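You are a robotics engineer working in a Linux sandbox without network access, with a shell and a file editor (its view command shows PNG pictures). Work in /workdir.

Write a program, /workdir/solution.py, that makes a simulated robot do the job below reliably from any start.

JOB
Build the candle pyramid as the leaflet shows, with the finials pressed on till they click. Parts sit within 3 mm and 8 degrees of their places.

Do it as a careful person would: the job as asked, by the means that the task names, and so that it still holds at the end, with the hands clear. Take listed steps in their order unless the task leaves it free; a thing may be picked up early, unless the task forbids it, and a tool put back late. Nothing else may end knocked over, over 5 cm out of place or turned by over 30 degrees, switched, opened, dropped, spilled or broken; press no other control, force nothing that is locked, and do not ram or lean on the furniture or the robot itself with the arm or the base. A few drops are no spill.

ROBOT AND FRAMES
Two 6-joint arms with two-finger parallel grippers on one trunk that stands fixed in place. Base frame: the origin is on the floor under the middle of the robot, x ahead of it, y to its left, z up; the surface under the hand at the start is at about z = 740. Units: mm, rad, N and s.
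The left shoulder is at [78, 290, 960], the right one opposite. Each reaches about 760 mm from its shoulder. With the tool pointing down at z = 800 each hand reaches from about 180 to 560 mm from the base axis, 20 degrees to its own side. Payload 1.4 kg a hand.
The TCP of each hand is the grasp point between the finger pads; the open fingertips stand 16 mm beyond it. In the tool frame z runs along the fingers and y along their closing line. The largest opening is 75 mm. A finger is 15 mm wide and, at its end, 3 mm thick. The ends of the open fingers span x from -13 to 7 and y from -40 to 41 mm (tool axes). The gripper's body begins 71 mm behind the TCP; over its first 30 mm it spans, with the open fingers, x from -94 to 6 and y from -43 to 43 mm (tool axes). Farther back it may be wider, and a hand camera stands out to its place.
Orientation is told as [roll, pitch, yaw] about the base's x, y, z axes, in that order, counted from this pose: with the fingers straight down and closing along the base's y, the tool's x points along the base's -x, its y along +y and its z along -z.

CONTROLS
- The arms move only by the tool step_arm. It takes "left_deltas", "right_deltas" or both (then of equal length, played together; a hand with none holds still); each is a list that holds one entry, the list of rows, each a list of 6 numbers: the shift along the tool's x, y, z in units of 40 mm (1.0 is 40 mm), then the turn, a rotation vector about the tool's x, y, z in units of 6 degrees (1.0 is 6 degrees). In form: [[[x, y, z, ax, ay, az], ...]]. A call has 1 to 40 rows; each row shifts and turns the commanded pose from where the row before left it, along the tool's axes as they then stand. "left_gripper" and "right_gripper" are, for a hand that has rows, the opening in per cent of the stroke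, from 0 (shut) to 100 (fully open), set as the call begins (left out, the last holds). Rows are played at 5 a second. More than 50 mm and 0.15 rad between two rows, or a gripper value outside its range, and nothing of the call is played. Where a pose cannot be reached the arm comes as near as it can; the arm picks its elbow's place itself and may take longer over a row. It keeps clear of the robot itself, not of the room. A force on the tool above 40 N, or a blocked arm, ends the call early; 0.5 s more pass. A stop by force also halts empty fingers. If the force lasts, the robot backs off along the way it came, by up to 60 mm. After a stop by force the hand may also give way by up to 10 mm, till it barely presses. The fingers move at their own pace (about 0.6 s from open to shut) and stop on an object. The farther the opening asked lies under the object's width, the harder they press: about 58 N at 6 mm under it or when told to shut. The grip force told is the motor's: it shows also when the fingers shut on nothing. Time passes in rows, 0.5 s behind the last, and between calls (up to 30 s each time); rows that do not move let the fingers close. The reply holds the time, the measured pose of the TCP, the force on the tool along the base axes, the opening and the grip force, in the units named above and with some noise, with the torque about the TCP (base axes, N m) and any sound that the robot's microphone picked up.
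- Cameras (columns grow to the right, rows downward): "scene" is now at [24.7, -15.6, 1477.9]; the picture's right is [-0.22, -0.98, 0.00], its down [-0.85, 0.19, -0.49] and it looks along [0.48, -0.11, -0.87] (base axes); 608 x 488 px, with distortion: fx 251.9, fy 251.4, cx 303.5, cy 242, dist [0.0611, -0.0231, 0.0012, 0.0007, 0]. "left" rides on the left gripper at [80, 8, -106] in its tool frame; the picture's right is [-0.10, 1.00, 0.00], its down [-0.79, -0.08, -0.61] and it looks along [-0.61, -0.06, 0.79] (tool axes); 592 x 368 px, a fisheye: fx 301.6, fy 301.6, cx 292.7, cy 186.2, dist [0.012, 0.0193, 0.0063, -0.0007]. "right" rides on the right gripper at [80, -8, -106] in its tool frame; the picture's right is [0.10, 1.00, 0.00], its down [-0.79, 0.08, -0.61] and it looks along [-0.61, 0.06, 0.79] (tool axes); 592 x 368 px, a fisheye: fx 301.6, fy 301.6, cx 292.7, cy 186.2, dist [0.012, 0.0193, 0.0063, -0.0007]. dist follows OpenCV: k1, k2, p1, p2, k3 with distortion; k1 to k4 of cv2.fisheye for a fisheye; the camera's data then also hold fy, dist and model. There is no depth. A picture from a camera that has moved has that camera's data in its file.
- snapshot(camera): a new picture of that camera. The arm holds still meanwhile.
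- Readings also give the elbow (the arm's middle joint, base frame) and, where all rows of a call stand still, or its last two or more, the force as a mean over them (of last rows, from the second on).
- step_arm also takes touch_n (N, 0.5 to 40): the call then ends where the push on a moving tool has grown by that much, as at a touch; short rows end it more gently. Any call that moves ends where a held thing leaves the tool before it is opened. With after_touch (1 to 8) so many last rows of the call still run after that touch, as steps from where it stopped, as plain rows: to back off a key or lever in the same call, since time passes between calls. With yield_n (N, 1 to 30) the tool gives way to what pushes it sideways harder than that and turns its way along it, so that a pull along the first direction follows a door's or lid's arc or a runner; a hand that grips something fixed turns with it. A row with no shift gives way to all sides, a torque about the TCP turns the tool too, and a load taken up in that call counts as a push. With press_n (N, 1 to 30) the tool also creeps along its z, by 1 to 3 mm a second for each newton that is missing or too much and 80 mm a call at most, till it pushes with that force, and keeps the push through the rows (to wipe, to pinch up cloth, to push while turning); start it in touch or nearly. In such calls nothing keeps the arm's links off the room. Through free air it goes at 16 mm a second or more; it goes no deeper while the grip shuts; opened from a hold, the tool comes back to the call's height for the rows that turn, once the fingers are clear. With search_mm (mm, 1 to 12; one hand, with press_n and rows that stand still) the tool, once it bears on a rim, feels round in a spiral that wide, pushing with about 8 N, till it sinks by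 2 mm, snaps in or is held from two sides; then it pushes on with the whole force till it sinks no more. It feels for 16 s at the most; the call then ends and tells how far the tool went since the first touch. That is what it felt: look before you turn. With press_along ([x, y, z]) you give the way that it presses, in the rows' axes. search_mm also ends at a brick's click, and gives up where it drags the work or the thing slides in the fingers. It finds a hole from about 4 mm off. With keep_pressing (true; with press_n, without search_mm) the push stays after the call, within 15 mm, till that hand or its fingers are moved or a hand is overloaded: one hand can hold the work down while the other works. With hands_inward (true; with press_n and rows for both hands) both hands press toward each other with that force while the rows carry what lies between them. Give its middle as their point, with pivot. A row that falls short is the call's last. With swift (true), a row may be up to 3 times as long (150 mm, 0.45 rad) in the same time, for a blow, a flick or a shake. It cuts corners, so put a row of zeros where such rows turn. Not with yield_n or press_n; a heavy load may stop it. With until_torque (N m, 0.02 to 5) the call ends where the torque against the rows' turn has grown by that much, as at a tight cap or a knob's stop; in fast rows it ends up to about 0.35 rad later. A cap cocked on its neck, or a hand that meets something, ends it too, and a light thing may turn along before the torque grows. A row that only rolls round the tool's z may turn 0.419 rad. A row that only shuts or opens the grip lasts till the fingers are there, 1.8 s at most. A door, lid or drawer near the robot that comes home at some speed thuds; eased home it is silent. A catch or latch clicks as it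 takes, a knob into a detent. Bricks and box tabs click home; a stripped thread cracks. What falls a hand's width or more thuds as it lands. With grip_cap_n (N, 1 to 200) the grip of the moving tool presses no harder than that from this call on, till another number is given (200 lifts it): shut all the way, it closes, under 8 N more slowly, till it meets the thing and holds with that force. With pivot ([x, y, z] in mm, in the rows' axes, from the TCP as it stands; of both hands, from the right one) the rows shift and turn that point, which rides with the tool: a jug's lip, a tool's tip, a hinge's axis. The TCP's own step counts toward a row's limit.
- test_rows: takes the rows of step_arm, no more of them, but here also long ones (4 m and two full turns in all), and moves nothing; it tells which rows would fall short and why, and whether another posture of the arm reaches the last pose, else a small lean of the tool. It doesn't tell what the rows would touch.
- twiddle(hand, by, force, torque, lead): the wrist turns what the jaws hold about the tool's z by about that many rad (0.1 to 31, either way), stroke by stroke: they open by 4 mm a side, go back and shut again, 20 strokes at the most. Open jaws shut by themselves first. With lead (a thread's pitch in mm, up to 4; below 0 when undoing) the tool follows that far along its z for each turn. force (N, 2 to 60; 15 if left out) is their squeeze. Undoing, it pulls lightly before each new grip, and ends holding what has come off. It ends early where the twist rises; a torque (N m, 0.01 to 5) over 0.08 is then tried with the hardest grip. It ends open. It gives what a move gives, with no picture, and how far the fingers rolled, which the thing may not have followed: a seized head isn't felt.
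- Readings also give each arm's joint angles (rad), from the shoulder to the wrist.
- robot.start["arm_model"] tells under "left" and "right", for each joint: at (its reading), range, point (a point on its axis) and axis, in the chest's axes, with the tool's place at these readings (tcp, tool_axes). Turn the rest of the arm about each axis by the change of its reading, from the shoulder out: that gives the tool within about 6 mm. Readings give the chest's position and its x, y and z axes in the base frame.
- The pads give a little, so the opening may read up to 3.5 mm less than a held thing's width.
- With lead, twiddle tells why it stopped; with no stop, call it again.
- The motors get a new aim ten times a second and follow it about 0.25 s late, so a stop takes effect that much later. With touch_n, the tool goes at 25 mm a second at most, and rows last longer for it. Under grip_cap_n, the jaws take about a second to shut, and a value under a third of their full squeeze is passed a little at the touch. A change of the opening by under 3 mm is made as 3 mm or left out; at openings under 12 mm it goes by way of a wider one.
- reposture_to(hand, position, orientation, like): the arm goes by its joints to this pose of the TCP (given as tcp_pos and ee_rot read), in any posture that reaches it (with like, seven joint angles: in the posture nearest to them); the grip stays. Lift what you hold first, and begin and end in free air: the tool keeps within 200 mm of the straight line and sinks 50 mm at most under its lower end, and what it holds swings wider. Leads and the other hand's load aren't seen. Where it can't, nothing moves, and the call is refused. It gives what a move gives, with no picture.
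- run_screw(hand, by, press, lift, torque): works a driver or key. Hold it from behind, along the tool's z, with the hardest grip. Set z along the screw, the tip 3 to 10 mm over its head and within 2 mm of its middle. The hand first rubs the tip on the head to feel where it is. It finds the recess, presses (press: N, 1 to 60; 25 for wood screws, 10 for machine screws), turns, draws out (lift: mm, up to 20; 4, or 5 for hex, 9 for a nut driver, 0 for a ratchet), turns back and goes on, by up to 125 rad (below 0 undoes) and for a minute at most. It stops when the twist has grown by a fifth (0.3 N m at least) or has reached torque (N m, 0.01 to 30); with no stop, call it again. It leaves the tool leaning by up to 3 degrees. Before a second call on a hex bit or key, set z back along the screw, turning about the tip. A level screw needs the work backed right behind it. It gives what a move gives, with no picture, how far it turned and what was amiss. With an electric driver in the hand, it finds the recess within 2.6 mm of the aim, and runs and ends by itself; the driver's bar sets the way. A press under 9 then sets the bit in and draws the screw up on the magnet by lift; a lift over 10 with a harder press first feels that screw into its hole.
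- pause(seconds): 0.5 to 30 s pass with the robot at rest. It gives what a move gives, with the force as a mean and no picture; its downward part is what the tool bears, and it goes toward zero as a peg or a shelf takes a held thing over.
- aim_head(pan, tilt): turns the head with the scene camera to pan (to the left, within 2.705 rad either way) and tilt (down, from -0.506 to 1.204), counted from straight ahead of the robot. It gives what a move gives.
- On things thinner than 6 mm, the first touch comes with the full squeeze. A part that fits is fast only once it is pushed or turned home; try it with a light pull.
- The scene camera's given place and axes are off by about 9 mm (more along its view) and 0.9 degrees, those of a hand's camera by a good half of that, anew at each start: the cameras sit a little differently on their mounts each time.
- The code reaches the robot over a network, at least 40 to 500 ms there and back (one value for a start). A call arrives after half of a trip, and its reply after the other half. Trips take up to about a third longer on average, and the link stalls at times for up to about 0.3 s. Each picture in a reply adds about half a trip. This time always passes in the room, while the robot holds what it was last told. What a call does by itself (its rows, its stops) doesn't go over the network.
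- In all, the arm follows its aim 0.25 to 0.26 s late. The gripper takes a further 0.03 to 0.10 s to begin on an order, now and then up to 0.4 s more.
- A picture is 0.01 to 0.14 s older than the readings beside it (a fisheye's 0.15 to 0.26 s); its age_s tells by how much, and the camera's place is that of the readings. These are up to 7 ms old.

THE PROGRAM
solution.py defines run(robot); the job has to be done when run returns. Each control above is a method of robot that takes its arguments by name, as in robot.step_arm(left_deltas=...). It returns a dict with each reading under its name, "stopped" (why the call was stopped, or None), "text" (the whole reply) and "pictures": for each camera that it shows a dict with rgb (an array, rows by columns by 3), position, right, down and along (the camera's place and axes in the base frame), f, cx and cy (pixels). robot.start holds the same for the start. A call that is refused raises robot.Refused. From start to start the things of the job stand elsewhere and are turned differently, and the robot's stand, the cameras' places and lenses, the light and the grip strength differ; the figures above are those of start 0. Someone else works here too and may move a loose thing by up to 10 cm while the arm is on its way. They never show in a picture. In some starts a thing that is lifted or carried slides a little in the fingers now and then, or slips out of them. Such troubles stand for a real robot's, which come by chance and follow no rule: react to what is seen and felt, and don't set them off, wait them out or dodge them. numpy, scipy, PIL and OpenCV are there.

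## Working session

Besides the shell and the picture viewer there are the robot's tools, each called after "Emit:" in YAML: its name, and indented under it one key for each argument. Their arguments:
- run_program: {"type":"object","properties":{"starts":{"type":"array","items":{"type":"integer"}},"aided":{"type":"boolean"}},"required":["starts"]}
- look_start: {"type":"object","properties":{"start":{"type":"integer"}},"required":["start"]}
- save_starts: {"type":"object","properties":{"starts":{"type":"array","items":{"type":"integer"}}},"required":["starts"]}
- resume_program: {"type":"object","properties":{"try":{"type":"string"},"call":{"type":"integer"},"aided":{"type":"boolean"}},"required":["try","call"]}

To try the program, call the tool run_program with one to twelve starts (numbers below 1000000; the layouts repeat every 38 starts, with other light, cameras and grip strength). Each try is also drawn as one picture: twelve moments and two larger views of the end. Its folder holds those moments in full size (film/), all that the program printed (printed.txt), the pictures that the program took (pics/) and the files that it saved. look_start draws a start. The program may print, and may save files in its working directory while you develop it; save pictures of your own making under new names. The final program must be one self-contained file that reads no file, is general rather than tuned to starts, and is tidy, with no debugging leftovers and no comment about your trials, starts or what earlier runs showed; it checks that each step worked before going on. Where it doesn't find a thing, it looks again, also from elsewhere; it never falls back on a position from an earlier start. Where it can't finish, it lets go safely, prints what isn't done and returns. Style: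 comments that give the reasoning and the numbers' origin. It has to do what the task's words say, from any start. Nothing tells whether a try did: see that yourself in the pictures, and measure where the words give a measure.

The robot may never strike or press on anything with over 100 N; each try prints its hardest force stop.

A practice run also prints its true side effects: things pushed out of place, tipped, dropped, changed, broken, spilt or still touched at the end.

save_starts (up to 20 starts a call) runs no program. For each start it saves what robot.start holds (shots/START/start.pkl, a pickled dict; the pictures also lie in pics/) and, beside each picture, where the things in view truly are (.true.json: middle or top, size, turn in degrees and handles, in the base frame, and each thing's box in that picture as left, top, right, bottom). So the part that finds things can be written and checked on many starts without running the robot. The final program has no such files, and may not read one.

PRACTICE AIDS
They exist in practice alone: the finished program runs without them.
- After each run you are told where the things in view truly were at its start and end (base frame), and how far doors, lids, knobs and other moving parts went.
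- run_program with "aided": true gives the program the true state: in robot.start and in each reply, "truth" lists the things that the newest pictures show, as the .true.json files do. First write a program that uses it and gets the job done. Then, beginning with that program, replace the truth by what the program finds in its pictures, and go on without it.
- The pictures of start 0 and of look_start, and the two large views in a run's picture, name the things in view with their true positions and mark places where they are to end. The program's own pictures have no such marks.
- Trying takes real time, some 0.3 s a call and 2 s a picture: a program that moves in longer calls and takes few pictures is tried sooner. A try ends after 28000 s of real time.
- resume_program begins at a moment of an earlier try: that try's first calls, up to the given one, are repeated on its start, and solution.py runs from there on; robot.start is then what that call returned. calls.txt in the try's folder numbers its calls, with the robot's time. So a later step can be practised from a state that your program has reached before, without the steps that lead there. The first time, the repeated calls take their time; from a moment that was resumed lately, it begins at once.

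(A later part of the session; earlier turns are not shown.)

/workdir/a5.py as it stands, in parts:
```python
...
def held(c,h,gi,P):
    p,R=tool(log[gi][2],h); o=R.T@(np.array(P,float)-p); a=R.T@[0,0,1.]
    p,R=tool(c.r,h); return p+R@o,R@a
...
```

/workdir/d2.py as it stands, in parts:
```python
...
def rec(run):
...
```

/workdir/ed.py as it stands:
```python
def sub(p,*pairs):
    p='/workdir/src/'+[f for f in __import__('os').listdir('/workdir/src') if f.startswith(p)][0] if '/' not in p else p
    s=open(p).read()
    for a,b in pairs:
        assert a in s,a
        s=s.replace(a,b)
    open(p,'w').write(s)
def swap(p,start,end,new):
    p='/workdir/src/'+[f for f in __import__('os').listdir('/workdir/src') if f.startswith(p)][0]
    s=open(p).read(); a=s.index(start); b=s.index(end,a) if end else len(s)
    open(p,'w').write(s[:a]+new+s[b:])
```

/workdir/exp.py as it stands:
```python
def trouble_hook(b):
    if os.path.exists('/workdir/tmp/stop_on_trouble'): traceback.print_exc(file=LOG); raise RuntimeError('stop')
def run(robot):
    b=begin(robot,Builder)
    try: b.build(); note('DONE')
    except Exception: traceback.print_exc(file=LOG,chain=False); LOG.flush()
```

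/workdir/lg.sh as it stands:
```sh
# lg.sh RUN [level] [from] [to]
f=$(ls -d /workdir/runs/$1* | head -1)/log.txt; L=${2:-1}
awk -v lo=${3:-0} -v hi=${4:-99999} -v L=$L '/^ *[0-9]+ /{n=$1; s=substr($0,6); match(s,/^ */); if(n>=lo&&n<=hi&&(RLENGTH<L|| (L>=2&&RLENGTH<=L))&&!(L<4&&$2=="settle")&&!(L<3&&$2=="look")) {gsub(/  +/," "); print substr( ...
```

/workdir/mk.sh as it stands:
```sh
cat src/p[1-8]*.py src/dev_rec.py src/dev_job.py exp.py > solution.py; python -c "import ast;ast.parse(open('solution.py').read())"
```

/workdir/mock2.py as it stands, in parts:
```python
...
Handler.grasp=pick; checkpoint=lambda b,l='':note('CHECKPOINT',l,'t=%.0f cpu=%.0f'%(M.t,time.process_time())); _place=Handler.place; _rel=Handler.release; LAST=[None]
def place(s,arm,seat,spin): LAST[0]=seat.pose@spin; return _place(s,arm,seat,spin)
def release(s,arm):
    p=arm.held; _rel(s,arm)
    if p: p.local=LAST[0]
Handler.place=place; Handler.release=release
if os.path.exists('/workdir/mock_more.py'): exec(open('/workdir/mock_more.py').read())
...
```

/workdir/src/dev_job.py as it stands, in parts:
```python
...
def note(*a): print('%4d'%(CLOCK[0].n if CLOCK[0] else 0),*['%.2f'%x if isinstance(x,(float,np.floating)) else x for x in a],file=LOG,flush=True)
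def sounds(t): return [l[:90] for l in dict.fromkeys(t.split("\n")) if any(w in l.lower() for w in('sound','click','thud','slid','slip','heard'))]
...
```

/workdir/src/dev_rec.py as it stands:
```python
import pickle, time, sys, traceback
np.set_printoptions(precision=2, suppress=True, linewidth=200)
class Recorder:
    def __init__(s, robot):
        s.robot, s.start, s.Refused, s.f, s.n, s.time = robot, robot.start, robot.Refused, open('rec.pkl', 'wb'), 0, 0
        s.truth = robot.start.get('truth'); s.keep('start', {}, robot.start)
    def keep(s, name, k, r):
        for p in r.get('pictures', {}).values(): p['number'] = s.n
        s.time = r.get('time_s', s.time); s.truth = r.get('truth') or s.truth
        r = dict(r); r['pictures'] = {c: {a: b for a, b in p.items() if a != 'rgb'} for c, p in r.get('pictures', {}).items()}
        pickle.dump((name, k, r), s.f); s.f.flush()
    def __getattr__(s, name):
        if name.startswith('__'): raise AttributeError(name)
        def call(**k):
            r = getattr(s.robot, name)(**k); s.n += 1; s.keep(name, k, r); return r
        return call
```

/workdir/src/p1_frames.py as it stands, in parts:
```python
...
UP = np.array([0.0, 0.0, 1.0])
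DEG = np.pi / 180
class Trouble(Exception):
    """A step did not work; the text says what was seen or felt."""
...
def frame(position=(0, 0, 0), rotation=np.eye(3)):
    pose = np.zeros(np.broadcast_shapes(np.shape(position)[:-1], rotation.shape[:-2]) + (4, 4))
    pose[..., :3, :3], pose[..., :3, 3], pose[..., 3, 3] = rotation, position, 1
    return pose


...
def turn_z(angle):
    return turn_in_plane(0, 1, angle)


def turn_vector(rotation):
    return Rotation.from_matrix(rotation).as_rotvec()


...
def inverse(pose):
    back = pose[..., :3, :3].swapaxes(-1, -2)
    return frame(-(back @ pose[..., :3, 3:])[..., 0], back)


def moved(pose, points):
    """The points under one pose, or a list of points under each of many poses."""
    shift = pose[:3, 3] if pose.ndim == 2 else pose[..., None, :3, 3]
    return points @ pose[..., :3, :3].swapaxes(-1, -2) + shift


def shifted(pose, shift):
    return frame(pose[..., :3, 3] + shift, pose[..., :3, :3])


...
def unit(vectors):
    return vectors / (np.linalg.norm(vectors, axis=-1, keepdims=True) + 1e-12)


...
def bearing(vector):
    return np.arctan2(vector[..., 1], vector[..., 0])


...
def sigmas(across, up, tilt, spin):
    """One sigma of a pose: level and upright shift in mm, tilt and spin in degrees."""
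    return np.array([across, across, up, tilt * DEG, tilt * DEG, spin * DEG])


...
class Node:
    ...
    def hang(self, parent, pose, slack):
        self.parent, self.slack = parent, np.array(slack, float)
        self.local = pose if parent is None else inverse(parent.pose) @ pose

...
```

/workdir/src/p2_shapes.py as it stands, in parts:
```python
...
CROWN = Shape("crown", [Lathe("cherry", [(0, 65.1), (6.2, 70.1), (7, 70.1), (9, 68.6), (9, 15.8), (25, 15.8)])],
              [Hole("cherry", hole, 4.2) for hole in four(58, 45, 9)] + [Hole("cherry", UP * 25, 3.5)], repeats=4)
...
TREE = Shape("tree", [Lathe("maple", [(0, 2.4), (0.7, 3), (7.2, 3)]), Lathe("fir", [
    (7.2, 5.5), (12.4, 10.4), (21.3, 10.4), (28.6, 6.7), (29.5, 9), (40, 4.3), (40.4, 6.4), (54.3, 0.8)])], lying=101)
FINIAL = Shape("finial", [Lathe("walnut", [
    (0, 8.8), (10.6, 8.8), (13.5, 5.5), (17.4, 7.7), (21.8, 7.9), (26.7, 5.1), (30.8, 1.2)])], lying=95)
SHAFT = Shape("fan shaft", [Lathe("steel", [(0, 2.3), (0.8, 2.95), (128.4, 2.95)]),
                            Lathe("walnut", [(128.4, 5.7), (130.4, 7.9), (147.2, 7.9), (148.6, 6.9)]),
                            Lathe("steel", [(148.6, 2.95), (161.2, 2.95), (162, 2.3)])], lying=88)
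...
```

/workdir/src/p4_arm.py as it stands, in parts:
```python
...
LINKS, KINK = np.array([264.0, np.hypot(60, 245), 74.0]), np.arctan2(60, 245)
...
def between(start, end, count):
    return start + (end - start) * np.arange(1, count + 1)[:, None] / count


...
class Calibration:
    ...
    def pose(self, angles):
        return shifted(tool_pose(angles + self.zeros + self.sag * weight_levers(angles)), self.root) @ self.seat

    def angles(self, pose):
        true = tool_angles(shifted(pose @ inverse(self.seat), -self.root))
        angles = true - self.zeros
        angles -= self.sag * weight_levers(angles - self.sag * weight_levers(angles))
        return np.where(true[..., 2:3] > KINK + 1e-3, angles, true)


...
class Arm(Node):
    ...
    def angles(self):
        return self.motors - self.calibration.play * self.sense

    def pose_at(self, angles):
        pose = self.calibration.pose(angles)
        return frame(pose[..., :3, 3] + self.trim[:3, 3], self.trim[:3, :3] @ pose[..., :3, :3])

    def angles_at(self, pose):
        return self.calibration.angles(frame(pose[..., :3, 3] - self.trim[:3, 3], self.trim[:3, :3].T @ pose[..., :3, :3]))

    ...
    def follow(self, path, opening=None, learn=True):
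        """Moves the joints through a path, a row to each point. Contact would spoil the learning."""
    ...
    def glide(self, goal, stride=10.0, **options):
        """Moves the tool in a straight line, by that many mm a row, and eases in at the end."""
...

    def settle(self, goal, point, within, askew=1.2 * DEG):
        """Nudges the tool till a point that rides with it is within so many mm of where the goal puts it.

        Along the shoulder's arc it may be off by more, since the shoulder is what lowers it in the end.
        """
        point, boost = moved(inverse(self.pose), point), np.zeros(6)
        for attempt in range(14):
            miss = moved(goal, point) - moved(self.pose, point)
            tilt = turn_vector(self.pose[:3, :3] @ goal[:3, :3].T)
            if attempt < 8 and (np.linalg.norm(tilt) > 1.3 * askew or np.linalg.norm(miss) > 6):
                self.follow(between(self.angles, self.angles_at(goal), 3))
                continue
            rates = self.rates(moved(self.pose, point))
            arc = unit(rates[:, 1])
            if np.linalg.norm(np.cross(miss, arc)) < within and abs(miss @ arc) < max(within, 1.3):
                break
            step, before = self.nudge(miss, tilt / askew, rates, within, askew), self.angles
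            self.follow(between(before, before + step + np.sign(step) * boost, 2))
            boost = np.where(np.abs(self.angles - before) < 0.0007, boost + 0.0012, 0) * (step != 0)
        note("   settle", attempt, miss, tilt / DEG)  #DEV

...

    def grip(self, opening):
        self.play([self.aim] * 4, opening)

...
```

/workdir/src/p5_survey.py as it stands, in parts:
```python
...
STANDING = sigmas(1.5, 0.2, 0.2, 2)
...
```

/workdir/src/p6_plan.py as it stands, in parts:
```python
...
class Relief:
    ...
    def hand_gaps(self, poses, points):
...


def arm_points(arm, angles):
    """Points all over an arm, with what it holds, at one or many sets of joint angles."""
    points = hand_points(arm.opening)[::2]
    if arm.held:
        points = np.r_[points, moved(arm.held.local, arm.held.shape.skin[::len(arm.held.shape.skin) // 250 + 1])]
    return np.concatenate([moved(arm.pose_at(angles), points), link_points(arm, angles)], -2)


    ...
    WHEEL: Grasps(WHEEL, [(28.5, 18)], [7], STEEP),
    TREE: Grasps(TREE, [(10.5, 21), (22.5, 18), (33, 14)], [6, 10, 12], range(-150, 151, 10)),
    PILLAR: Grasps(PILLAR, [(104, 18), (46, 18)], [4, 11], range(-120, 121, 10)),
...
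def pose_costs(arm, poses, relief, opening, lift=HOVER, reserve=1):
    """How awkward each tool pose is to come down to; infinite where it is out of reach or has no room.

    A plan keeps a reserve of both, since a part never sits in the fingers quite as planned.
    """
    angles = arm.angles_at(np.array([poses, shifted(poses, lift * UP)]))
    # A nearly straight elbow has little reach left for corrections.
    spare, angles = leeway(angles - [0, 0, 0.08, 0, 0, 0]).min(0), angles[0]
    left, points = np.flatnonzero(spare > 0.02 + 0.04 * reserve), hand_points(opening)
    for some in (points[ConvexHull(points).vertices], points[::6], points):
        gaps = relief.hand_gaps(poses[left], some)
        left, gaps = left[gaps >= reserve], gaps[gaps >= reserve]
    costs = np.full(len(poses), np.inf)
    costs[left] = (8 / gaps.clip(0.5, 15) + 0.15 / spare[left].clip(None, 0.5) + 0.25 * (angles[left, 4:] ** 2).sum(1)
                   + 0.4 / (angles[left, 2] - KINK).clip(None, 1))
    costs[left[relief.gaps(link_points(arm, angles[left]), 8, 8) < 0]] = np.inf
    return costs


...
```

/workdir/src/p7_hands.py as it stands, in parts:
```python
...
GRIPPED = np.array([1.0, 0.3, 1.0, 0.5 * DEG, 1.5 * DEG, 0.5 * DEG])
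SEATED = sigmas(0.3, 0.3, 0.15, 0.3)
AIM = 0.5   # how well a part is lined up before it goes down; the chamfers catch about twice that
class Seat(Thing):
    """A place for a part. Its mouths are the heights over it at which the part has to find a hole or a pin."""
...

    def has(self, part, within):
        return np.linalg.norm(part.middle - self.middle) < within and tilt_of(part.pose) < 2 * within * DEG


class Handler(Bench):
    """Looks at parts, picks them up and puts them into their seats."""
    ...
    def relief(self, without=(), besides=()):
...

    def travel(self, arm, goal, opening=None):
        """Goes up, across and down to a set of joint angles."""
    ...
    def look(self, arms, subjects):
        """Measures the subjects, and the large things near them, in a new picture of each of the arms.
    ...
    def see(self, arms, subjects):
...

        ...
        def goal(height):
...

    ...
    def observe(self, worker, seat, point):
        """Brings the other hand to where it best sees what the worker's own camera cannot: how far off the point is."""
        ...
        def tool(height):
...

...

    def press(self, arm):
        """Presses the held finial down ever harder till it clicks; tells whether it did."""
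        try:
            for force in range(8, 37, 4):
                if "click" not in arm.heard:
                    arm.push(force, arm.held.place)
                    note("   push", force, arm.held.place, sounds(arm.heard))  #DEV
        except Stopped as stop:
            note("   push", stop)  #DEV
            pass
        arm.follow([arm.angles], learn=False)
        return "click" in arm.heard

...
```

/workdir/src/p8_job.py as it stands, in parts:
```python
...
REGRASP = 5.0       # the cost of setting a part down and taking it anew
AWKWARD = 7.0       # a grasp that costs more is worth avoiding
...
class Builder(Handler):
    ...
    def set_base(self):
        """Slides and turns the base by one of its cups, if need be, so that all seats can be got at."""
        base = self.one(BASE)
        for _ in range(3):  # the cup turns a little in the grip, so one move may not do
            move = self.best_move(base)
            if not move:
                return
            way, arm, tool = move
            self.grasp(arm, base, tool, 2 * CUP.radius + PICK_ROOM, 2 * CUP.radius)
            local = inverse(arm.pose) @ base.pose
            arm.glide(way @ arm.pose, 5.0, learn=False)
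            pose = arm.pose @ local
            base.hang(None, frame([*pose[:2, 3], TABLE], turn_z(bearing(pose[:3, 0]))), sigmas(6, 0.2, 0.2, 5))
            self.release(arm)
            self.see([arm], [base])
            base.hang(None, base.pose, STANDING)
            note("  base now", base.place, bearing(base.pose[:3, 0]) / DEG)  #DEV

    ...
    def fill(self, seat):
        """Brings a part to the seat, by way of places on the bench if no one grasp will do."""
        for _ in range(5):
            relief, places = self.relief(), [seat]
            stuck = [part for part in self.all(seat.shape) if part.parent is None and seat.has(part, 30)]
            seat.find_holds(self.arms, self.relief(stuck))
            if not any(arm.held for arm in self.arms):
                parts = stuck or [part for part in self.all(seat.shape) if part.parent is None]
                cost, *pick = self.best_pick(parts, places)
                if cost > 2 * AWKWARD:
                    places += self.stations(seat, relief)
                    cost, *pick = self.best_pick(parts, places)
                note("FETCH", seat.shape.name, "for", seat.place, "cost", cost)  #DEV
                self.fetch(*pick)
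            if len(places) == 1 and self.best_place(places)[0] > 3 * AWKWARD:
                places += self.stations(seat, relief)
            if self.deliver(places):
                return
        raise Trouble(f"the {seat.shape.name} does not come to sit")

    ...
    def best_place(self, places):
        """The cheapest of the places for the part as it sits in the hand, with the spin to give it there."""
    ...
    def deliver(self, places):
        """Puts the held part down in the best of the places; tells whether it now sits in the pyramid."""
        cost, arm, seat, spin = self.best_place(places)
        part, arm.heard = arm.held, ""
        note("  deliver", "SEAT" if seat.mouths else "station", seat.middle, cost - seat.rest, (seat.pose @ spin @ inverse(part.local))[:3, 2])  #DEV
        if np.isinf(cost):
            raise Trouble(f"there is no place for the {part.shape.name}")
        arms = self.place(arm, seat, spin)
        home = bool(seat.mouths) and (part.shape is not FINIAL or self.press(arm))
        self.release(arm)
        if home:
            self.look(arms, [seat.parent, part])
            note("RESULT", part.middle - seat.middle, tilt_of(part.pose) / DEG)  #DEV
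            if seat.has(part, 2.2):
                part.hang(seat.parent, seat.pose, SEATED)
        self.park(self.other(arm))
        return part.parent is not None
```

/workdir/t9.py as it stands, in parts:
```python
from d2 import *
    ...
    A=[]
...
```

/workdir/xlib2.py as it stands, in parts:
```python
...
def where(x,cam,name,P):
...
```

```bash
cd /workdir && python - <<'E'
from ed import *
swap('p4','    def settle','    def grip','''    def settle(self, goal, point, within, along=1.3, askew=1.2 * DEG):
        """Nudges the tool till a point that rides with it is within so many mm of where the goal puts it.

        Along the shoulder's arc it may be off by more, since the shoulder is what lowers it in the end.
        """
        point, boost = moved(inverse(self.pose), point), np.zeros(6)
        for attempt in range(14):
            miss = moved(goal, point) - moved(self.pose, point)
            tilt = turn_vector(self.pose[:3, :3] @ goal[:3, :3].T)
            if attempt < 8 and (np.linalg.norm(tilt) > 1.3 * askew or np.linalg.norm(miss) > 6):
                self.follow(between(self.angles, self.angles_at(goal), 3))
                continue
            arc = unit(self.rates(moved(self.pose, point))[:, 1])
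            if np.linalg.norm(np.cross(miss, arc)) < within and abs(miss @ arc) < max(within, along):
                break
            step, before = self.nudge(goal, moved(self.pose, point), within, along, askew), self.angles
            self.follow(between(before, before + step + np.sign(step) * boost, 2))
            boost = np.where(np.abs(self.angles - before) < 0.0007, boost + 0.0008, 0) * (step != 0)
        note("    settle", attempt, miss, tilt / DEG)  #DEV

    def nudge(self, goal, point, within, along, askew):
        """The step of the shoulder and two more joints that mends the miss with the least scatter and tilt."""
        miss, rates = moved(goal @ inverse(self.pose), point) - point, self.rates(point)
        tilt, arc = turn_vector(self.pose[:3, :3] @ goal[:3, :3].T), unit(rates[:, 1])
        axes = turn_vector(self.pose_at(self.angles + 1e-5 * np.eye(6))[:, :3, :3] @ self.pose[:3, :3].T) / 1e-5
        levers = np.linalg.norm(np.cross(rates.T, arc), axis=1)
        scatter, choices = self.scatter() * np.hypot(levers, 0.3 * arc @ rates), []
        for pair in itertools.combinations((0, 2, 3, 4, 5), 2):
            step = np.zeros(6)
            step[[1, *pair]] = np.linalg.lstsq(rates[:, [1, *pair]], miss, rcond=1e-6)[0]
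            step[np.abs(step) * levers < 0.6 * within] = 0
            rest = (miss - rates @ step) @ arc
            step[1] = rest / np.linalg.norm(rates[:, 1])
            cost = (scatter[step != 0] ** 2).sum() + ((miss - rates @ step) ** 2).sum()
            cost += (np.linalg.norm(tilt + step @ axes) / askew) ** 4
            step[1] *= abs(rest) > 0.7 * along
            choices.append((cost, np.sign(step) * np.maximum(np.abs(step), 0.0011)))
        return min(choices, key=lambda choice: choice[0])[1]

    def dip(self, depth, point):
        """Lowers the point by the shoulder alone, since one joint cannot stray from its arc."""
        self.follow(between(self.angles, self.angles - np.eye(6)[1] * depth / self.rates(point)[2, 1], 3), learn=False)

''')
sub('p6',("(10.5, 21), (22.5","(12, 21), (22.5"),("0.4 / (angles[left, 2] - KINK).clip(None, 1))","1 / (angles[left, 2] - KINK).clip(0.35, 1.2) ** 2 - 0.7)"),
 ("relief.hand_gaps(poses[left], some)","relief.hand_gaps(shifted(poses[left], 2.5 * (1 - reserve) * UP), some)"),
 ("    # A nearly straight elbow has little reach left for corrections.\n","    # A nearly straight elbow has little reach left for corrections, and makes them coarse.\n"))
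swap('p7','    def place(','    def press','''    def place(self, arm, seat):
        """Brings the held part into the seat, but for a last bit that it slides by itself. Gives the arms that watch."""
        part = arm.held
        self.travel(arm, arm.angles_at(seat.tool(part, seat.lift)))
        if not seat.mouths:
            self.see([arm], [part])
            arm.settle(seat.tool(part, seat.lift), part.place, 1.5)
            arm.glide(seat.tool(part, -2), 5.0, learn=False)
            return [arm]
        arms = self.observe(arm, seat, seat.place + (np.mean(seat.mouths) + 5) * UP)
        self.see(arms, [seat.parent, part])
        for mouth in seat.mouths:
            if not any(self.enter(arms, seat, mouth) for _ in range(4)):
                raise Trouble(f"the {part.shape.name} does not go in")
        for _ in range(3):
            if seat.offset(part)[2] > 4.5 and part.shape not in (TREE, FINIAL):
                step = arm.nudge(seat.tool(part, 1), part.place, 1.0, 0, 1.5 * DEG)
                arm.follow(between(arm.angles, arm.angles + step, 4), learn=False)
                note("   lowered", seat.offset(part))  #DEV
        return arms

    def enter(self, arms, seat, mouth):
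        """Lines the held part up over a mouth and dips it in. If it meets the rim, it is raised again."""
        arm, part = arms[0], arms[0].held
        if np.isinf(pose_costs(arm, seat.tool(part, 0)[None], self.relief(), arm.opening + 2, 0, 0)[0]):
            raise Trouble(f"the {part.shape.name} has slid in the fingers")
        # The crown meets four tenons at once and the shaft two holes, so these two have to be straighter.
        askew = (0.5 if part.shape in (CROWN, SHAFT) else 1.2) * DEG
        if seat.offset(part)[2] > mouth + 11:
            arm.settle(seat.tool(part, seat.offset(part)[2]), part.place, 2.0, askew=askew)
            arm.glide(seat.tool(part, mouth + 6), 6.0)
        for _ in range(6):
            self.see(arms, [seat.parent, part])
            arc, over = arm.rates(part.place)[:, 1], seat.offset(part)[2] - mouth
            miss = np.hypot(*(seat.offset(part) - arc / arc[2] * over)[:2])
            tilt = turn_vector(part.pose[:3, :3] @ seat.pose[:3, :3].T) * [1, 1, part.shape is CROWN]
            note("   miss", (seat.offset(part) - arc / arc[2] * over)[:2], "h", over, tilt / DEG)  #DEV
            if miss < AIM and 0.5 < over < 9 and np.linalg.norm(tilt) < 1.5 * askew:
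                break
            arm.settle(shifted(seat.tool(part, mouth), 5 * arc / arc[2]), part.place, 0.6 * AIM, 2.5, askew)
        for _ in range(2):
            if seat.offset(part)[2] > mouth - 2:
                arm.dip(seat.offset(part)[2] - mouth + 4, part.place)
                note("   dipped", seat.offset(part) - mouth * UP, sounds(arm.heard))  #DEV
        self.look(arms, [part])
        note("   seen", seat.offset(part) - mouth * UP)  #DEV
        # The turntable tips under a tree before its peg is far in.
        if seat.offset(part)[2] < mouth - 1.5 and np.hypot(*seat.offset(part)[:2]) < (1.6 if part.shape is TREE else 3):
            return True
        arm.glide(shifted(arm.pose, (mouth + 7 - seat.offset(part)[2]) * UP), 4.0, learn=False)
        return False

''')
sub('p7',('''    def has(self''','''    def tool(self, part, height):
        """The tool's pose that has the held part so high over the seat."""
        return shifted(self.pose @ inverse(part.local), height * UP)

    def offset(self, part):
        return part.place - self.place

    def has(self'''),
 ('''        if arm.held:
            arm.held.hang(None, arm.held.pose, sigmas(1, 1, 1.5, 1))
''',''))
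sub('p8',('''        arms = self.place(arm, seat, spin)
''','''        seat = Seat(seat.shape, seat.parent, seat.local @ spin, seat.mouths)
        arms = self.place(arm, seat)
'''),('''        self.release(arm)
        if home:
            self.look(arms, [seat.parent, part])
''','''        part.hang(None, seat.pose, sigmas(1, 2.5, 1.5, 1) if seat.mouths else STANDING)
        self.release(arm)
        if seat.mouths:
            self.see(arms, [seat.parent, part])
'''),("            if seat.has(part, 2.2):","            if home and seat.has(part, 2.2):"),
("                if cost > 2 * AWKWARD:","                if cost > seat.holds.costs.min() + REGRASP + 4:"),
("self.best_place(places)[0] > 3 * AWKWARD","self.best_place(places)[0] > seat.holds.costs.min() + 3 * REGRASP"))
sub('/workdir/mock2.py',("Handler.place=place; Handler.release=release",""))
E
bash mk.sh; time python mock2.py 0; grep -v '^....    ' tmp/m0/log.txt | grep -v 'RESULT\|CHECKP\|FETCH' | cut -c1-100 | grep 'base\|tree\|DONE\|TROU\|Error'; grep deliver tmp/m0/log.txt | sed 's/.*\] \([0-9.]*\) \[.*/\1/' | tr '\n' ' '
```

```text
   2   base move [0. 0. 0.] 28.00 9.11 4.16
   2   base move [-20.   0.   0.] 28.00 4.27 4.22
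   2   base move [-40.   0.   0.] 28.00 3.46 4.19
   2   base move [0. 0. 0.] -42.00 3.07 4.28
   2   base move [-14.14  14.14   0.  ] -42.00 2.70 4.29
   2   base move [-20.   0.   0.] -42.00 2.60 4.28
   2   base move [-20.   0.   0.] 42.00 2.21 4.36
   2   base move [-40.   0.   0.] 42.00 1.86 4.42
  11   base now [540.41 -47.8  740.  ] 43.58
 478 DONE
0.85 0.89 2.20 1.34 2.11 0.83 0.94 0.83 0.83 1.64 1.46 0.83 0.89 0.83 1.30 1.30 1.53 1.31 3.31 0.83 0.93 
real	0m47.094s
user	0m44.278s
sys	0m1.509s
```

```bash
cd /workdir && python - <<'E'
from ed import *
sub('p7',("SEATED = sigmas(0.3, 0.3, 0.15, 0.3)","SEATED = sigmas(0.3, 0.3, 0.15, 1.5)"))
sub('p8',("part.hang(seat.parent, seat.pose, SEATED)","part.hang(seat.parent, frame(seat.place, turn_z(bearing(part.pose[:3, 0]))), SEATED)"))
E
bash mk.sh
```

```text
(no output)
```

Emit:
run_program:
  starts: [0,3,5]
  aided: true

```text
start 0: the program ran to its end; ended at 1303 s after 731 calls; force stops 0; side effects: py candle3 is still touched; picture: runs/027_start0/film.png
truly, at the start (base frame, mm): pyramid base middle [585.0, -49.0, 755.0], turned -89.0 degrees; maple turntable middle [421.0, -306.0, 753.0], turned -14.0 degrees; cherry crown middle [585.0, -240.0, 752.0], turned -90.0 degrees; fan shaft middle [358.0, -184.0, 825.0], turned -90.0 degrees; vane wheel middle [608.0, 164.0, 763.0], turned -79.0 degrees; maple pillar middle [388.0, 221.0, 822.0], turned -85.0 degrees; turned tree middle [413.0, 6.0, 767.0], turned -91.0 degrees; red candle middle [334.0, 217.0, 780.0], turned -85.0 degrees; maple pillar middle [392.0, 174.0, 822.0], turned -85.0 degrees; turned tree middle [462.0, 83.0, 767.0], turned -58.0 degrees; red candle middle [338.0, 169.0, 780.0], turned -85.0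 degrees; maple pillar middle [396.0, 126.0, 822.0], turned -85.0 degrees; turned tree middle [314.0, -151.0, 767.0], turned 135.0 degrees; red candle middle [342.0, 121.0, 780.0], turned -85.0 degrees; maple pillar middle [400.0, 78.0, 822.0], turned -85.0 degrees; turned tree middle [473.0, -200.0, 767.0], turned 84.0 degrees
truly, at the end (base frame, mm): pyramid base middle [525.0, -56.0, 755.0], turned -49.0 degrees; maple turntable middle [525.0, -56.0, 776.0], turned 36.0 degrees; cherry crown middle [585.0, -240.0, 752.0], turned -90.0 degrees; fan shaft middle [358.0, -184.0, 825.0], turned -90.0 degrees; vane wheel middle [608.0, 164.0, 763.0], turned -79.0 degrees; maple pillar middle [467.0, -51.0, 818.0], turned -105.0 degrees; turned tree middle [542.0, -80.0, 791.0], turned -121.0 degrees; red candle middle [334.0, 216.0, 780.0], turned -85.0 degrees; maple pillar middle [521.0, -113.0, 818.0], turned -87.0 degrees; turned tree middle [500.0, -73.0, 791.0], turned 41.0 degrees; red candle middle [338.0, 169.0, 780.0], turned -85.0 degrees; maple pillar middle [529.0, 2.0, 818.0], turned -98.0 degrees; turned tree middle [507.0, -32.0, 791.0], turned 110.0 degrees; red candle middle [342.0, 121.0, 780.0], turned -85.0 degrees; maple pillar middle [583.0, -60.0, 819.0], turned -107.0 degrees; turned tree middle [549.0, -38.0, 791.0], turned 100.0 degrees
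Trouble: the candle does not go in.

start 3: the program ran to its end; ended at 477 s after 215 calls; force stops 0; side effects: none; picture: runs/027_start3/film.png
truly, at the start (base frame, mm): pyramid base middle [445.0, -40.0, 755.0], turned -90.0 degrees; maple turntable middle [343.0, -306.0, 753.0], turned -110.0 degrees; cherry crown middle [547.0, -244.0, 752.0], turned -93.0 degrees; fan shaft middle [258.0, -184.0, 825.0], turned -90.0 degrees; vane wheel middle [502.0, 185.0, 763.0], turned -86.0 degrees; maple pillar middle [295.0, 264.0, 822.0], turned -74.0 degrees; turned tree middle [312.0, -92.0, 767.0], turned 33.0 degrees; red candle middle [244.0, 249.0, 780.0], turned -74.0 degrees; maple pillar middle [309.0, 218.0, 822.0], turned -74.0 degrees; turned tree middle [308.0, 14.0, 767.0], turned -172.0 degrees; red candle middle [257.0, 203.0, 780.0], turned -74.0 degrees; maple pillar middle [322.0, 171.0, 822.0], turned -74.0 degrees; turned tree middle [201.0, -186.0, 767.0], turned 133.0 degrees; red candle middle [270.0, 157.0, 780.0], turned -74.0 degrees; maple pillar middle [335.0, 125.0, 822.0], turned -74.0 degrees; turned tree middle [387.0, -208.0, 767.0], turned 112.0 degrees
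truly, at the end (base frame, mm): pyramid base middle [445.0, -40.0, 755.0], turned -90.0 degrees; maple turntable middle [445.0, -40.0, 776.0], turned -91.0 degrees; cherry crown middle [547.0, -244.0, 752.0], turned -93.0 degrees; fan shaft middle [258.0, -184.0, 825.0], turned -90.0 degrees; vane wheel middle [502.0, 185.0, 763.0], turned -86.0 degrees; maple pillar middle [295.0, 264.0, 822.0], turned -74.0 degrees; turned tree middle [445.0, -10.0, 791.0], turned -2.0 degrees; red candle middle [244.0, 249.0, 780.0], turned -74.0 degrees; maple pillar middle [309.0, 218.0, 822.0], turned -74.0 degrees; turned tree middle [444.0, -70.0, 791.0], turned -110.0 degrees; red candle middle [257.0, 203.0, 780.0], turned -74.0 degrees; maple pillar middle [322.0, 171.0, 822.0], turned -74.0 degrees; turned tree middle [201.0, -186.0, 767.0], turned 133.0 degrees; red candle middle [270.0, 157.0, 780.0], turned -74.0 degrees; maple pillar middle [335.0, 125.0, 822.0], turned -74.0 degrees; turned tree middle [474.0, -41.0, 791.0], turned 111.0 degrees
Trouble: the right arm stopped: a row fell short.

start 5: the program ran to its end; ended at 297 s after 147 calls; force stops 0; side effects: none; picture: runs/027_start5/film.png
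truly, at the start (base frame, mm): pyramid base middle [445.0, 110.0, 755.0], turned -90.0 degrees; maple turntable middle [335.0, -128.0, 753.0], turned -88.0 degrees; cherry crown middle [502.0, -107.0, 752.0], turned 89.0 degrees; fan shaft middle [258.0, -34.0, 825.0], turned -90.0 degrees; vane wheel middle [486.0, 333.0, 763.0], turned -98.0 degrees; maple pillar middle [336.0, 423.0, 822.0], turned -85.0 degrees; turned tree middle [320.0, 173.0, 767.0], turned -13.0 degrees; red candle middle [283.0, 419.0, 780.0], turned -85.0 degrees; maple pillar middle [341.0, 376.0, 822.0], turned -85.0 degrees; turned tree middle [216.0, 63.0, 767.0], turned 6.0 degrees; red candle middle [287.0, 371.0, 780.0], turned -85.0 degrees; maple pillar middle [345.0, 328.0, 822.0], turned -85.0 degrees; turned tree middle [206.0, 293.0, 767.0], turned -73.0 degrees; red candle middle [291.0, 323.0, 780.0], turned -85.0 degrees; maple pillar middle [349.0, 280.0, 822.0], turned -85.0 degrees; turned tree middle [219.0, 129.0, 767.0], turned 66.0 degrees
truly, at the end (base frame, mm): pyramid base middle [445.0, 110.0, 755.0], turned -90.0 degrees; maple turntable middle [445.0, 110.0, 776.0], turned -89.0 degrees; cherry crown middle [502.0, -107.0, 752.0], turned 89.0 degrees; fan shaft middle [258.0, -34.0, 825.0], turned -90.0 degrees; vane wheel middle [486.0, 333.0, 763.0], turned -98.0 degrees; turned tree middle [475.0, 110.0, 791.0], turned 7.0 degrees; turned tree middle [216.0, 63.0, 767.0], turned 6.0 degrees; maple pillar middle [349.0, 280.0, 822.0], turned -85.0 degrees; turned tree middle [219.0, 129.0, 767.0], turned 66.0 degrees; walnut finial middle [242.0, -162.0, 749.0], turned 15.0 degrees; walnut finial middle [379.0, -32.0, 749.0], turned 79.0 degrees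; walnut finial middle [404.0, -176.0, 749.0], turned 160.0 degrees; walnut finial middle [332.0, -33.0, 749.0], turned -49.0 degrees; pillar rack middle [316.0, 349.0, 752.0], turned -85.0 degrees; felt dauber middle [260.0, 478.0, 767.0], turned -90.0 degrees; cherry jam plug middle [305.0, -500.0, 762.0], turned -90.0 degrees
Trouble: the left arm stopped: a row fell short.
```

```bash
cd /workdir; bash lg.sh 027_start0 1 | grep -v FETCH | tr '\n' ';' | cut -c1-1500; echo; bash lg.sh 027_start0 3 | grep -v 'look\|grasp\|opening' | awk '/FETCH pillar/{f=1} f' | cut -c1-90 | head -120; python - <<'E'
from d2 import *
for r,h in (('027_start3','right'),('027_start5','left')):
    d,L=rec(r); print([l for l in L[-1][2]['text'].split('\n') if 'row' in l.lower()], L[-1][2][h+'_tcp_pos'], L[-1][2][h+'_joint angles'],len(L[-1][1][h+'_deltas'][0]))
E
bash lg.sh 027_start3 4 | tail -7; bash lg.sh 027_start5 4 | tail -7
```

```text
 43 CHECKPOINT survey t=98 cpu=23; 104 RESULT [-0.4 -0.18 0.33] 0.33; 105 CHECKPOINT turntable t=244 cpu=40; 149 RESULT [0.28 0.2 0.57] 0.73; 150 CHECKPOINT tree t=319 cpu=45; 177 RESULT [-0.15 -0.07 0.6 ] 0.12; 178 CHECKPOINT tree t=368 cpu=48; 222 RESULT [-0.98 -0.18 0.33] 0.09; 224 CHECKPOINT tree t=458 cpu=53; 322 RESULT [-0.65 0.98 0.22] 0.15; 324 CHECKPOINT tree t=616 cpu=61; 380 RESULT [0.27 0.16 0.76] 0.06; 381 CHECKPOINT pillar t=721 cpu=65; 433 RESULT [ 0.25 -0.19 0.39] 0.45; 434 CHECKPOINT pillar t=809 cpu=68; 474 RESULT [0.16 0.11 0.5 ] 0.32; 476 CHECKPOINT pillar t=882 cpu=72; 526 RESULT [-0.1 0.27 0.47] 0.24; 528 CHECKPOINT pillar t=972 cpu=75; 636 RESULT [ 0.49 -1.32 4.84] 1.70; 731 TROUBLE the candle does not go in;<run_path>.Trouble: the candle does not go in;RuntimeError: stop;

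 324 FETCH pillar for [592.22 -69.96 748.03] cost 1.92
 324 pick [397.23 78.81 822.49] tilt 0 right 0.96 [ 0.48 0.6 -0.64]
 336 deliver SEAT [592.5 -69.99 817.53] 0.83 [ 0.69 0.3 -0.65]
 343 observer [ -0. 273.88 58.22] 0.54 297 89
 349 miss [-0.31 -1.78] h 9.81 [ 0.22 -0.16 0. ]
 365 miss [1.21 0.72] h 4.68 [ 0.76 -0.08 -0. ]
 371 miss [-0.44 0.08] h 3.67 [ 0.41 0.38 -0. ]
 372 dipped [-1.59 -0.07 -2.68] []
 374 seen [-1.2 0.18 -2.61]
 375 lowered [0.14 0.34 2.21]
 380 RESULT [0.27 0.16 0.76] 0.06
 381 CHECKPOINT pillar t=721 cpu=65
 381 FETCH pillar for [546.84 -0.87 748.25] cost 1.92
 381 pick [393.1 126.61 822.54] tilt 0 right 0.96 [ 0.48 0.6 -0.64]
 394 deliver SEAT [547.07 -0.82 817.75] 0.83 [ 0.63 0.42 -0.66]
 400 observer [-56.96 212.58 46.78] 0.67 466 33
 408 miss [-0.6 1.46] h 10.62 [ 0.28 -0.57 0. ]
 422 miss [-0.17 0.42] h 4.53 [-0.58 0.06 0. ]
 423 dipped [-1.01 0.01 -2.55] []
 425 seen [-0.65 0.4 -2.31]
 426 lowered [ 2.9 2.54 10.25]
 427 lowered [2.84 2.5 9.99]
 428 lowered [2.82 2.39 9.9 ]
 433 RESULT [ 0.25 -0.19 0.39] 0.45
 434 CHECKPOINT pillar t=809 cpu=68
 434 FETCH pillar for [ 522.3 -114.32 748.37] cost 1.97
 434 pick [388.78 174.56 822.48] tilt 0 right 0.96 [ 0.47 0.6 -0.64]
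 446 deliver SEAT [ 522.53 -114.31 817.87] 0.87 [ 0.55 0.51 -0.66]
 451 observer [-237.19 136.94 58.22] 0.56 304 118
 459 miss [-2.7 -0.69] h 9.08 [-0.32 -0.21 0. ]
 465 miss [ 0.07 -0.05] h 5.36 [-0.16 -0.45 0. ]
 466 dipped [-0.8 -0.24 -2.03] []
 468 seen [-0.8 0.18 -1.58]
 469 lowered [0.49 0.68 2.03]
 474 RESULT [0.16 0.11 0.5 ] 0.32
 476 CHECKPOINT pillar t=882 cpu=72
 476 FETCH pillar for [477.79 -45.16 748.65] cost 1.78
 476 pick [384.16 222.86 822.57] tilt 0 left 0.89 [ 0.63 -0.08 -0.77]
 489 deliver SEAT [477.96 -45.09 818.09] 0.83 [ 0.51 -0.39 -0.76]
 493 observer [ -56.96 -212.58 46.78] 0.78 794 28
 502 miss [ 0.08 -0.83] h 9.75 [-0.64 -0.46 -0. ]
 509 miss [-0.4 0.39] h 5.45 [-0.08 -0.19 -0. ]
 515 miss [-0.3 0.26] h 5.78 [-0.15 -0.2 -0. ]
 516 dipped [-1.12 0.95 -2.24] []
 518 seen [-0.71 0.68 -2.22]
 519 lowered [ 1.83 -1.37 10.27]
 520 lowered [ 1.83 -1.37 10.27]
 521 lowered [ 2.03 -1.35 10.15]
 526 RESULT [-0.1 0.27 0.47] 0.24
 528 CHECKPOINT pillar t=972 cpu=75
 528 FETCH candle for [601.12 -14.09 760.91] cost 4.17
 528 pick [343.39 73.82 776.87] tilt 0 left 1.23 [ 0.85 -0.15 -0.5 ]
 541 deliver SEAT [601.24 -14.07 793.76] 3.11 [ 0.19 -0.83 -0.53]
 558 observer [-107.25 -185.76 179.98] 0.44 254 191
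 581 miss [ 1.8 -2.84] h -4.82 [ 1.78 4.54 -0. ]
 597 miss [ 5.96 -0.39] h 4.95 [ 2.48 0.91 -0. ]
 613 miss [-0.4 0.27] h 5.22 [2.03 0.76 0. ]
 625 miss [-0.37 0.15] h 5.43 [ 0.52 0.22 -0. ]
 626 dipped [-0.22 0.06 -2.3 ] []
 628 seen [-0.15 0.03 -1.58]
 629 lowered [ 0.13 -0.73 5.2 ]
 630 lowered [ 0.16 -0.74 5.02]
 631 lowered [ 0.28 -0.46 4.93]
 636 RESULT [ 0.49 -1.32 4.84] 1.70
 638 FETCH candle for [591.92 -5.86 760.93] cost 4.25
 638 pick [592.62 -7.36 798.62] tilt 2 left 2.28 [ 0.28 -0.8 -0.52]
 651 deliver SEAT [589.93 -4.33 793.7 ] 1.74 [ 0.29 -0.8 -0.52]
 654 observer [ -55.51 -207.18 179.98] 0.40 254 191
 671 miss [-2.05 0.07] h 6.91 [-0.37 -0.28 -0. ]
 687 miss [0.62 0.67] h 4.19 [-0.19 0.13 0. ]
 691 miss [-0.02 -0.06] h 4.62 [0.15 0.36 0. ]
 692 dipped [-0.42 -0.06 -1.31] []
 693 dipped [-0.46 -0.2 -1.4 ] []
 695 seen [-0.11 -0.32 -0.95]
 698 miss [-2.97 1.31] h 6.33 [-0.13 0.66 0. ]
 702 miss [-0.11 0.12] h 5.91 [-0.88 -0.03 0. ]
 703 dipped [-0.45 0.56 -1.82] []
 704 dipped [-0.53 0.45 -1.82] []
 706 seen [-0.05 -0.53 -1.12]
 709 miss [-2.95 1.06] h 6.01 [-0.79 0.6 0. ]
 714 miss [0.39 0.01] h 4.24 [-0.26 -0.05 0. ]
 715 dipped [ 0.08 0.01 -1.37] []
 716 dipped [ 0.22 -0.05 -1.31] []
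 718 seen [-0.13 0.13 -1.27]
 721 miss [-3.1 1.32] h 5.73 [0.12 0.49 0. ]
 726 miss [-0.08 -0.18] h 4.58 [0.26 0.14 0. ]
 727 dipped [-0.7 -0.21 -1.28] []
 728 dipped [-0.71 -0.3 -1.27] []
 730 seen [-0.12 -0.37 -1.05]
 731 TROUBLE the candle does not go in
<run_path>.Trouble: the candle does not go in
RuntimeError: stop
["right hand out of reach, approached as far as the arm can: row 13 (row 13: the arm would meet the robot's body; short by 10.0 mm and 0.0 rad)"] [197.3, -190.9, 827.6] [-0.087, 0.009, 0.0, 2.751, 0.531, 1.037, 1.253] 16
["left hand out of reach, approached as far as the arm can: row 5 (row 5: the arm would meet the robot's body; short by 4.0 mm and 0.0 rad)"] [200.3, 293.6, 819.4] [0.309, -0.218, 0.0, 2.705, 0.661, 1.56, -1.047] 8
 211 CHECKPOINT tree t=460 cpu=43
 211 FETCH tree for [406.5 -45.67 764.81] cost 6.94
 211 pick [ 189.78 -190.3 767.19] tilt 0 right 3.79 [-0.09 0.49 -0.87]
 214 settle 1 [-0.02 -0.13 0.25] [-0.03 0.72 0.04]
 215 TROUBLE the right arm stopped: a row fell short
<run_path>.Stopped: the right arm stopped: a row fell short
RuntimeError: stop
 143 CHECKPOINT tree t=288 cpu=34
 143 FETCH tree for [441.33 86.04 764.76] cost 2.98
 143 pick [201.03 298.32 767.28] tilt 0 left 1.60 [-0.01 0. -1. ]
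 146 settle 1 [ 0.01 -0.64 0.19] [0.49 0.63 0.47]
 147 TROUBLE the left arm stopped: a row fell short
<run_path>.Stopped: the left arm stopped: a row fell short
RuntimeError: stop
```

```bash
cd /workdir && bash lg.sh 027_start0 5 224 322 | grep -v look | cut -c1-90; bash lg.sh 027_start0 5 541 581| cut -c1-120; python t9.py 027_start0 right 350 363 | cut -c1-105
```

```text
 224 CHECKPOINT tree t=458 cpu=53
 224 FETCH tree for [509.86 -72. 764.58] cost 9.93
 224 pick [458.89 83.55 767.15] tilt 0 left 7.44 [-0.11 -0.64 -0.76]
 226 settle 0 [ 0.96 -0.53 -0.05] [ 0.12 0.32 -0.02]
 228 settle 0 [ 0.12 -1.17 -0.21] [-0.67 0.27 -0.15]
 238 settle 8 [-0.23 -0.16 0.61] [ 0.21 0.01 -0.17]
 238 at grasp [ 0.23 0.16 -0.61]
 239 opening 19.40 21.00 [12.8 -0.24 25.75]
 241 deliver SEAT [509.84 -71.88 791.88] 2.25 [ 0.64 -0.08 -0.77]
 245 settle 2 [-0.84 -1.09 1.3 ] [0.37 0.07 0.28]
 246 observer [ -0. -273.88 58.22] 0.54 766 68
 248 settle 1 [0.15 0.29 1.97] [-1.04 0.79 -0.35]
 253 settle 2 [-0.12 -0.44 1.82] [ 0.62 0.13 -0.4 ]
 256 miss [-1.7 1. ] h 6.91 [-0.04 -0.2 -0. ]
 263 settle 7 [-0.02 0.43 -1. ] [-0.42 -0.5 -0.1 ]
 265 miss [ 0.18 -0.56] h 5.64 [-0.32 -0.32 0. ]
 267 settle 2 [-0.29 0.05 -0.45] [ 0.19 -0.32 -0.61]
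 269 miss [-0.89 1.32] h 5.60 [ 0.28 -0.7 -0. ]
 270 settle 1 [-0.28 0.24 -1.15] [-0.04 -0.03 -0.2 ]
 272 miss [ 1.03 -0.37] h 6.51 [-0.03 0.12 0. ]
 274 settle 2 [ 0.65 -0.41 1.49] [-0.46 0.02 0.8 ]
 276 miss [-0.47 0.41] h 3.12 [-0.68 -0.59 -0. ]
 281 settle 5 [ 0.15 -0.42 0.53] [-0.37 -0.03 0.11]
 283 miss [ 0.23 -0.29] h 4.59 [-0.41 -0.14 0. ]
 284 dipped [-0.64 0.99 -4.5 ] []
 286 seen [-0.95 1.31 -4.43]
 289 miss [-1.43 2.04] h 7.46 [0.23 0.78 0. ]
 303 settle 13 [-1.94 1.55 -1.53] [-0.28 -0.5 0.08]
 305 miss [ 0.58 -1.27] h 5.67 [-0.27 0.47 0. ]
 308 settle 3 [ 0.17 -0.16 0.69] [-0.3 0.17 0.51]
 310 miss [-0.38 -0.46] h 4.54 [-0.4 -0.36 0. ]
 312 settle 2 [0.2 0.13 0.27] [-0.04 -0.5 0.86]
 314 miss [ 0.25 -0.19] h 4.76 [-0.07 -0.71 0. ]
 315 dipped [-0.53 0.64 -3.22] []
 317 seen [-0.17 1.19 -3.4 ]
 322 RESULT [-0.65 0.98 0.22] 0.15
<run_path>.Trouble: the candle does not go in
RuntimeError: stop
 541 look 91 wi96 lo87 ca88 arm [-0.5 -0.1 0. ]
 541 deliver SEAT [601.24 -14.07 793.76] 3.11 [ 0.19 -0.83 -0.53]
 557 settle 13 [ 4.95 -2.21 26.89] [ 1.87 4.26 -0.35]
 558 observer [-107.25 -185.76 179.98] 0.44 254 191
 561 settle 2 [ 0.27 -0.02 -0.07] [ 0.02 0.59 -0.32]
 564 look 92 tu74 lo67 ba61 ca86 | ba71 ca90 arm [-2.1 -1.6 -0. ]
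 578 settle 13 [16.98 -2.09 25.87] [ 4.73 3.25 -8.86]
 581 look 93 tu76 lo61 ba62 ca84 | ba57 ca79 arm [0.3 4.2 1.1]
 581 miss [ 1.8 -2.84] h -4.82 [ 1.78 4.54 -0. ]
<run_path>.Trouble: the candle does not go in
RuntimeError: stop
350 step  5 moved [ -0.1  11.4  -0.4 -10.2   0.0   7.1] lead [  4.1  13.6  13.8 -42.1  -6.5  16.4] lock [
351 step  5 moved [ -0.1   0.1   0.1  10.1  -0.1   5.1] lead [  4.1 -18.4  13.3  17.0  -6.3  14.3] lock [
352 step  5 moved [ -0.5  -0.1   0.1 -11.9  -1.5  -0.0] lead [  4.5 -18.1  13.3 -37.4  -5.0   6.4] lock [
353 step  5 moved [  0.2   0.2  -0.3   3.8  -0.0  -0.0] lead [  3.8 -18.4  13.7  22.1  -6.4   6.4] lock [
354 step  5 moved [  0.6  -0.5  -0.2   7.0   1.8  -1.9] lead [  3.5 -17.7  13.6  17.4  -8.3 -17.6] lock [
355 step  5 moved [ -0.1   0.2   0.3  -5.8  -0.3   1.8] lead [  4.2 -18.4  13.1 -39.3  -6.2  14.0] lock [
356 step  5 moved [  0.1   0.0   0.4   0.2  -0.0   0.0] lead [  3.9 -18.3  13.0  22.0  -6.4   6.2] lock [
357 step  5 moved [ -0.0  -0.3   0.1   9.2  -0.0  -0.1] lead [  4.0 -17.9  13.3  14.3  -6.4   6.4] lock [
358 step  5 moved [  0.2   0.2  -0.7  -3.4   0.2   0.2] lead [  3.8 -18.4  14.1 -44.4  -6.6   6.0] lock [
359 step  5 moved [ -0.2   0.2   0.3  -9.1  -0.1  -0.1] lead [  4.2 -18.4  13.1 -35.6  -6.3 -19.3] lock [
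360 step  5 moved [ -0.4  -0.3   0.3   9.3   0.2  -0.1] lead [  4.4 -17.9  13.1  15.3  -6.6   6.2] lock [
361 step  5 moved [ -0.0   0.1  -0.2  -9.2  -0.1   2.1] lead [  4.0 -18.3  13.6 -34.1  -6.3  13.7] lock [
362 step  5 moved [  0.3   0.2  -0.3   9.0  -0.1  -0.0] lead [  3.7 -18.4  13.7  14.0  -6.4   5.9] lock [
363 step  5 moved [ -0.1   0.4   0.3  -6.0  -0.1  -3.9] lead [  4.1 -18.6  13.1 -34.5  -6.3 -17.1] lock [
```

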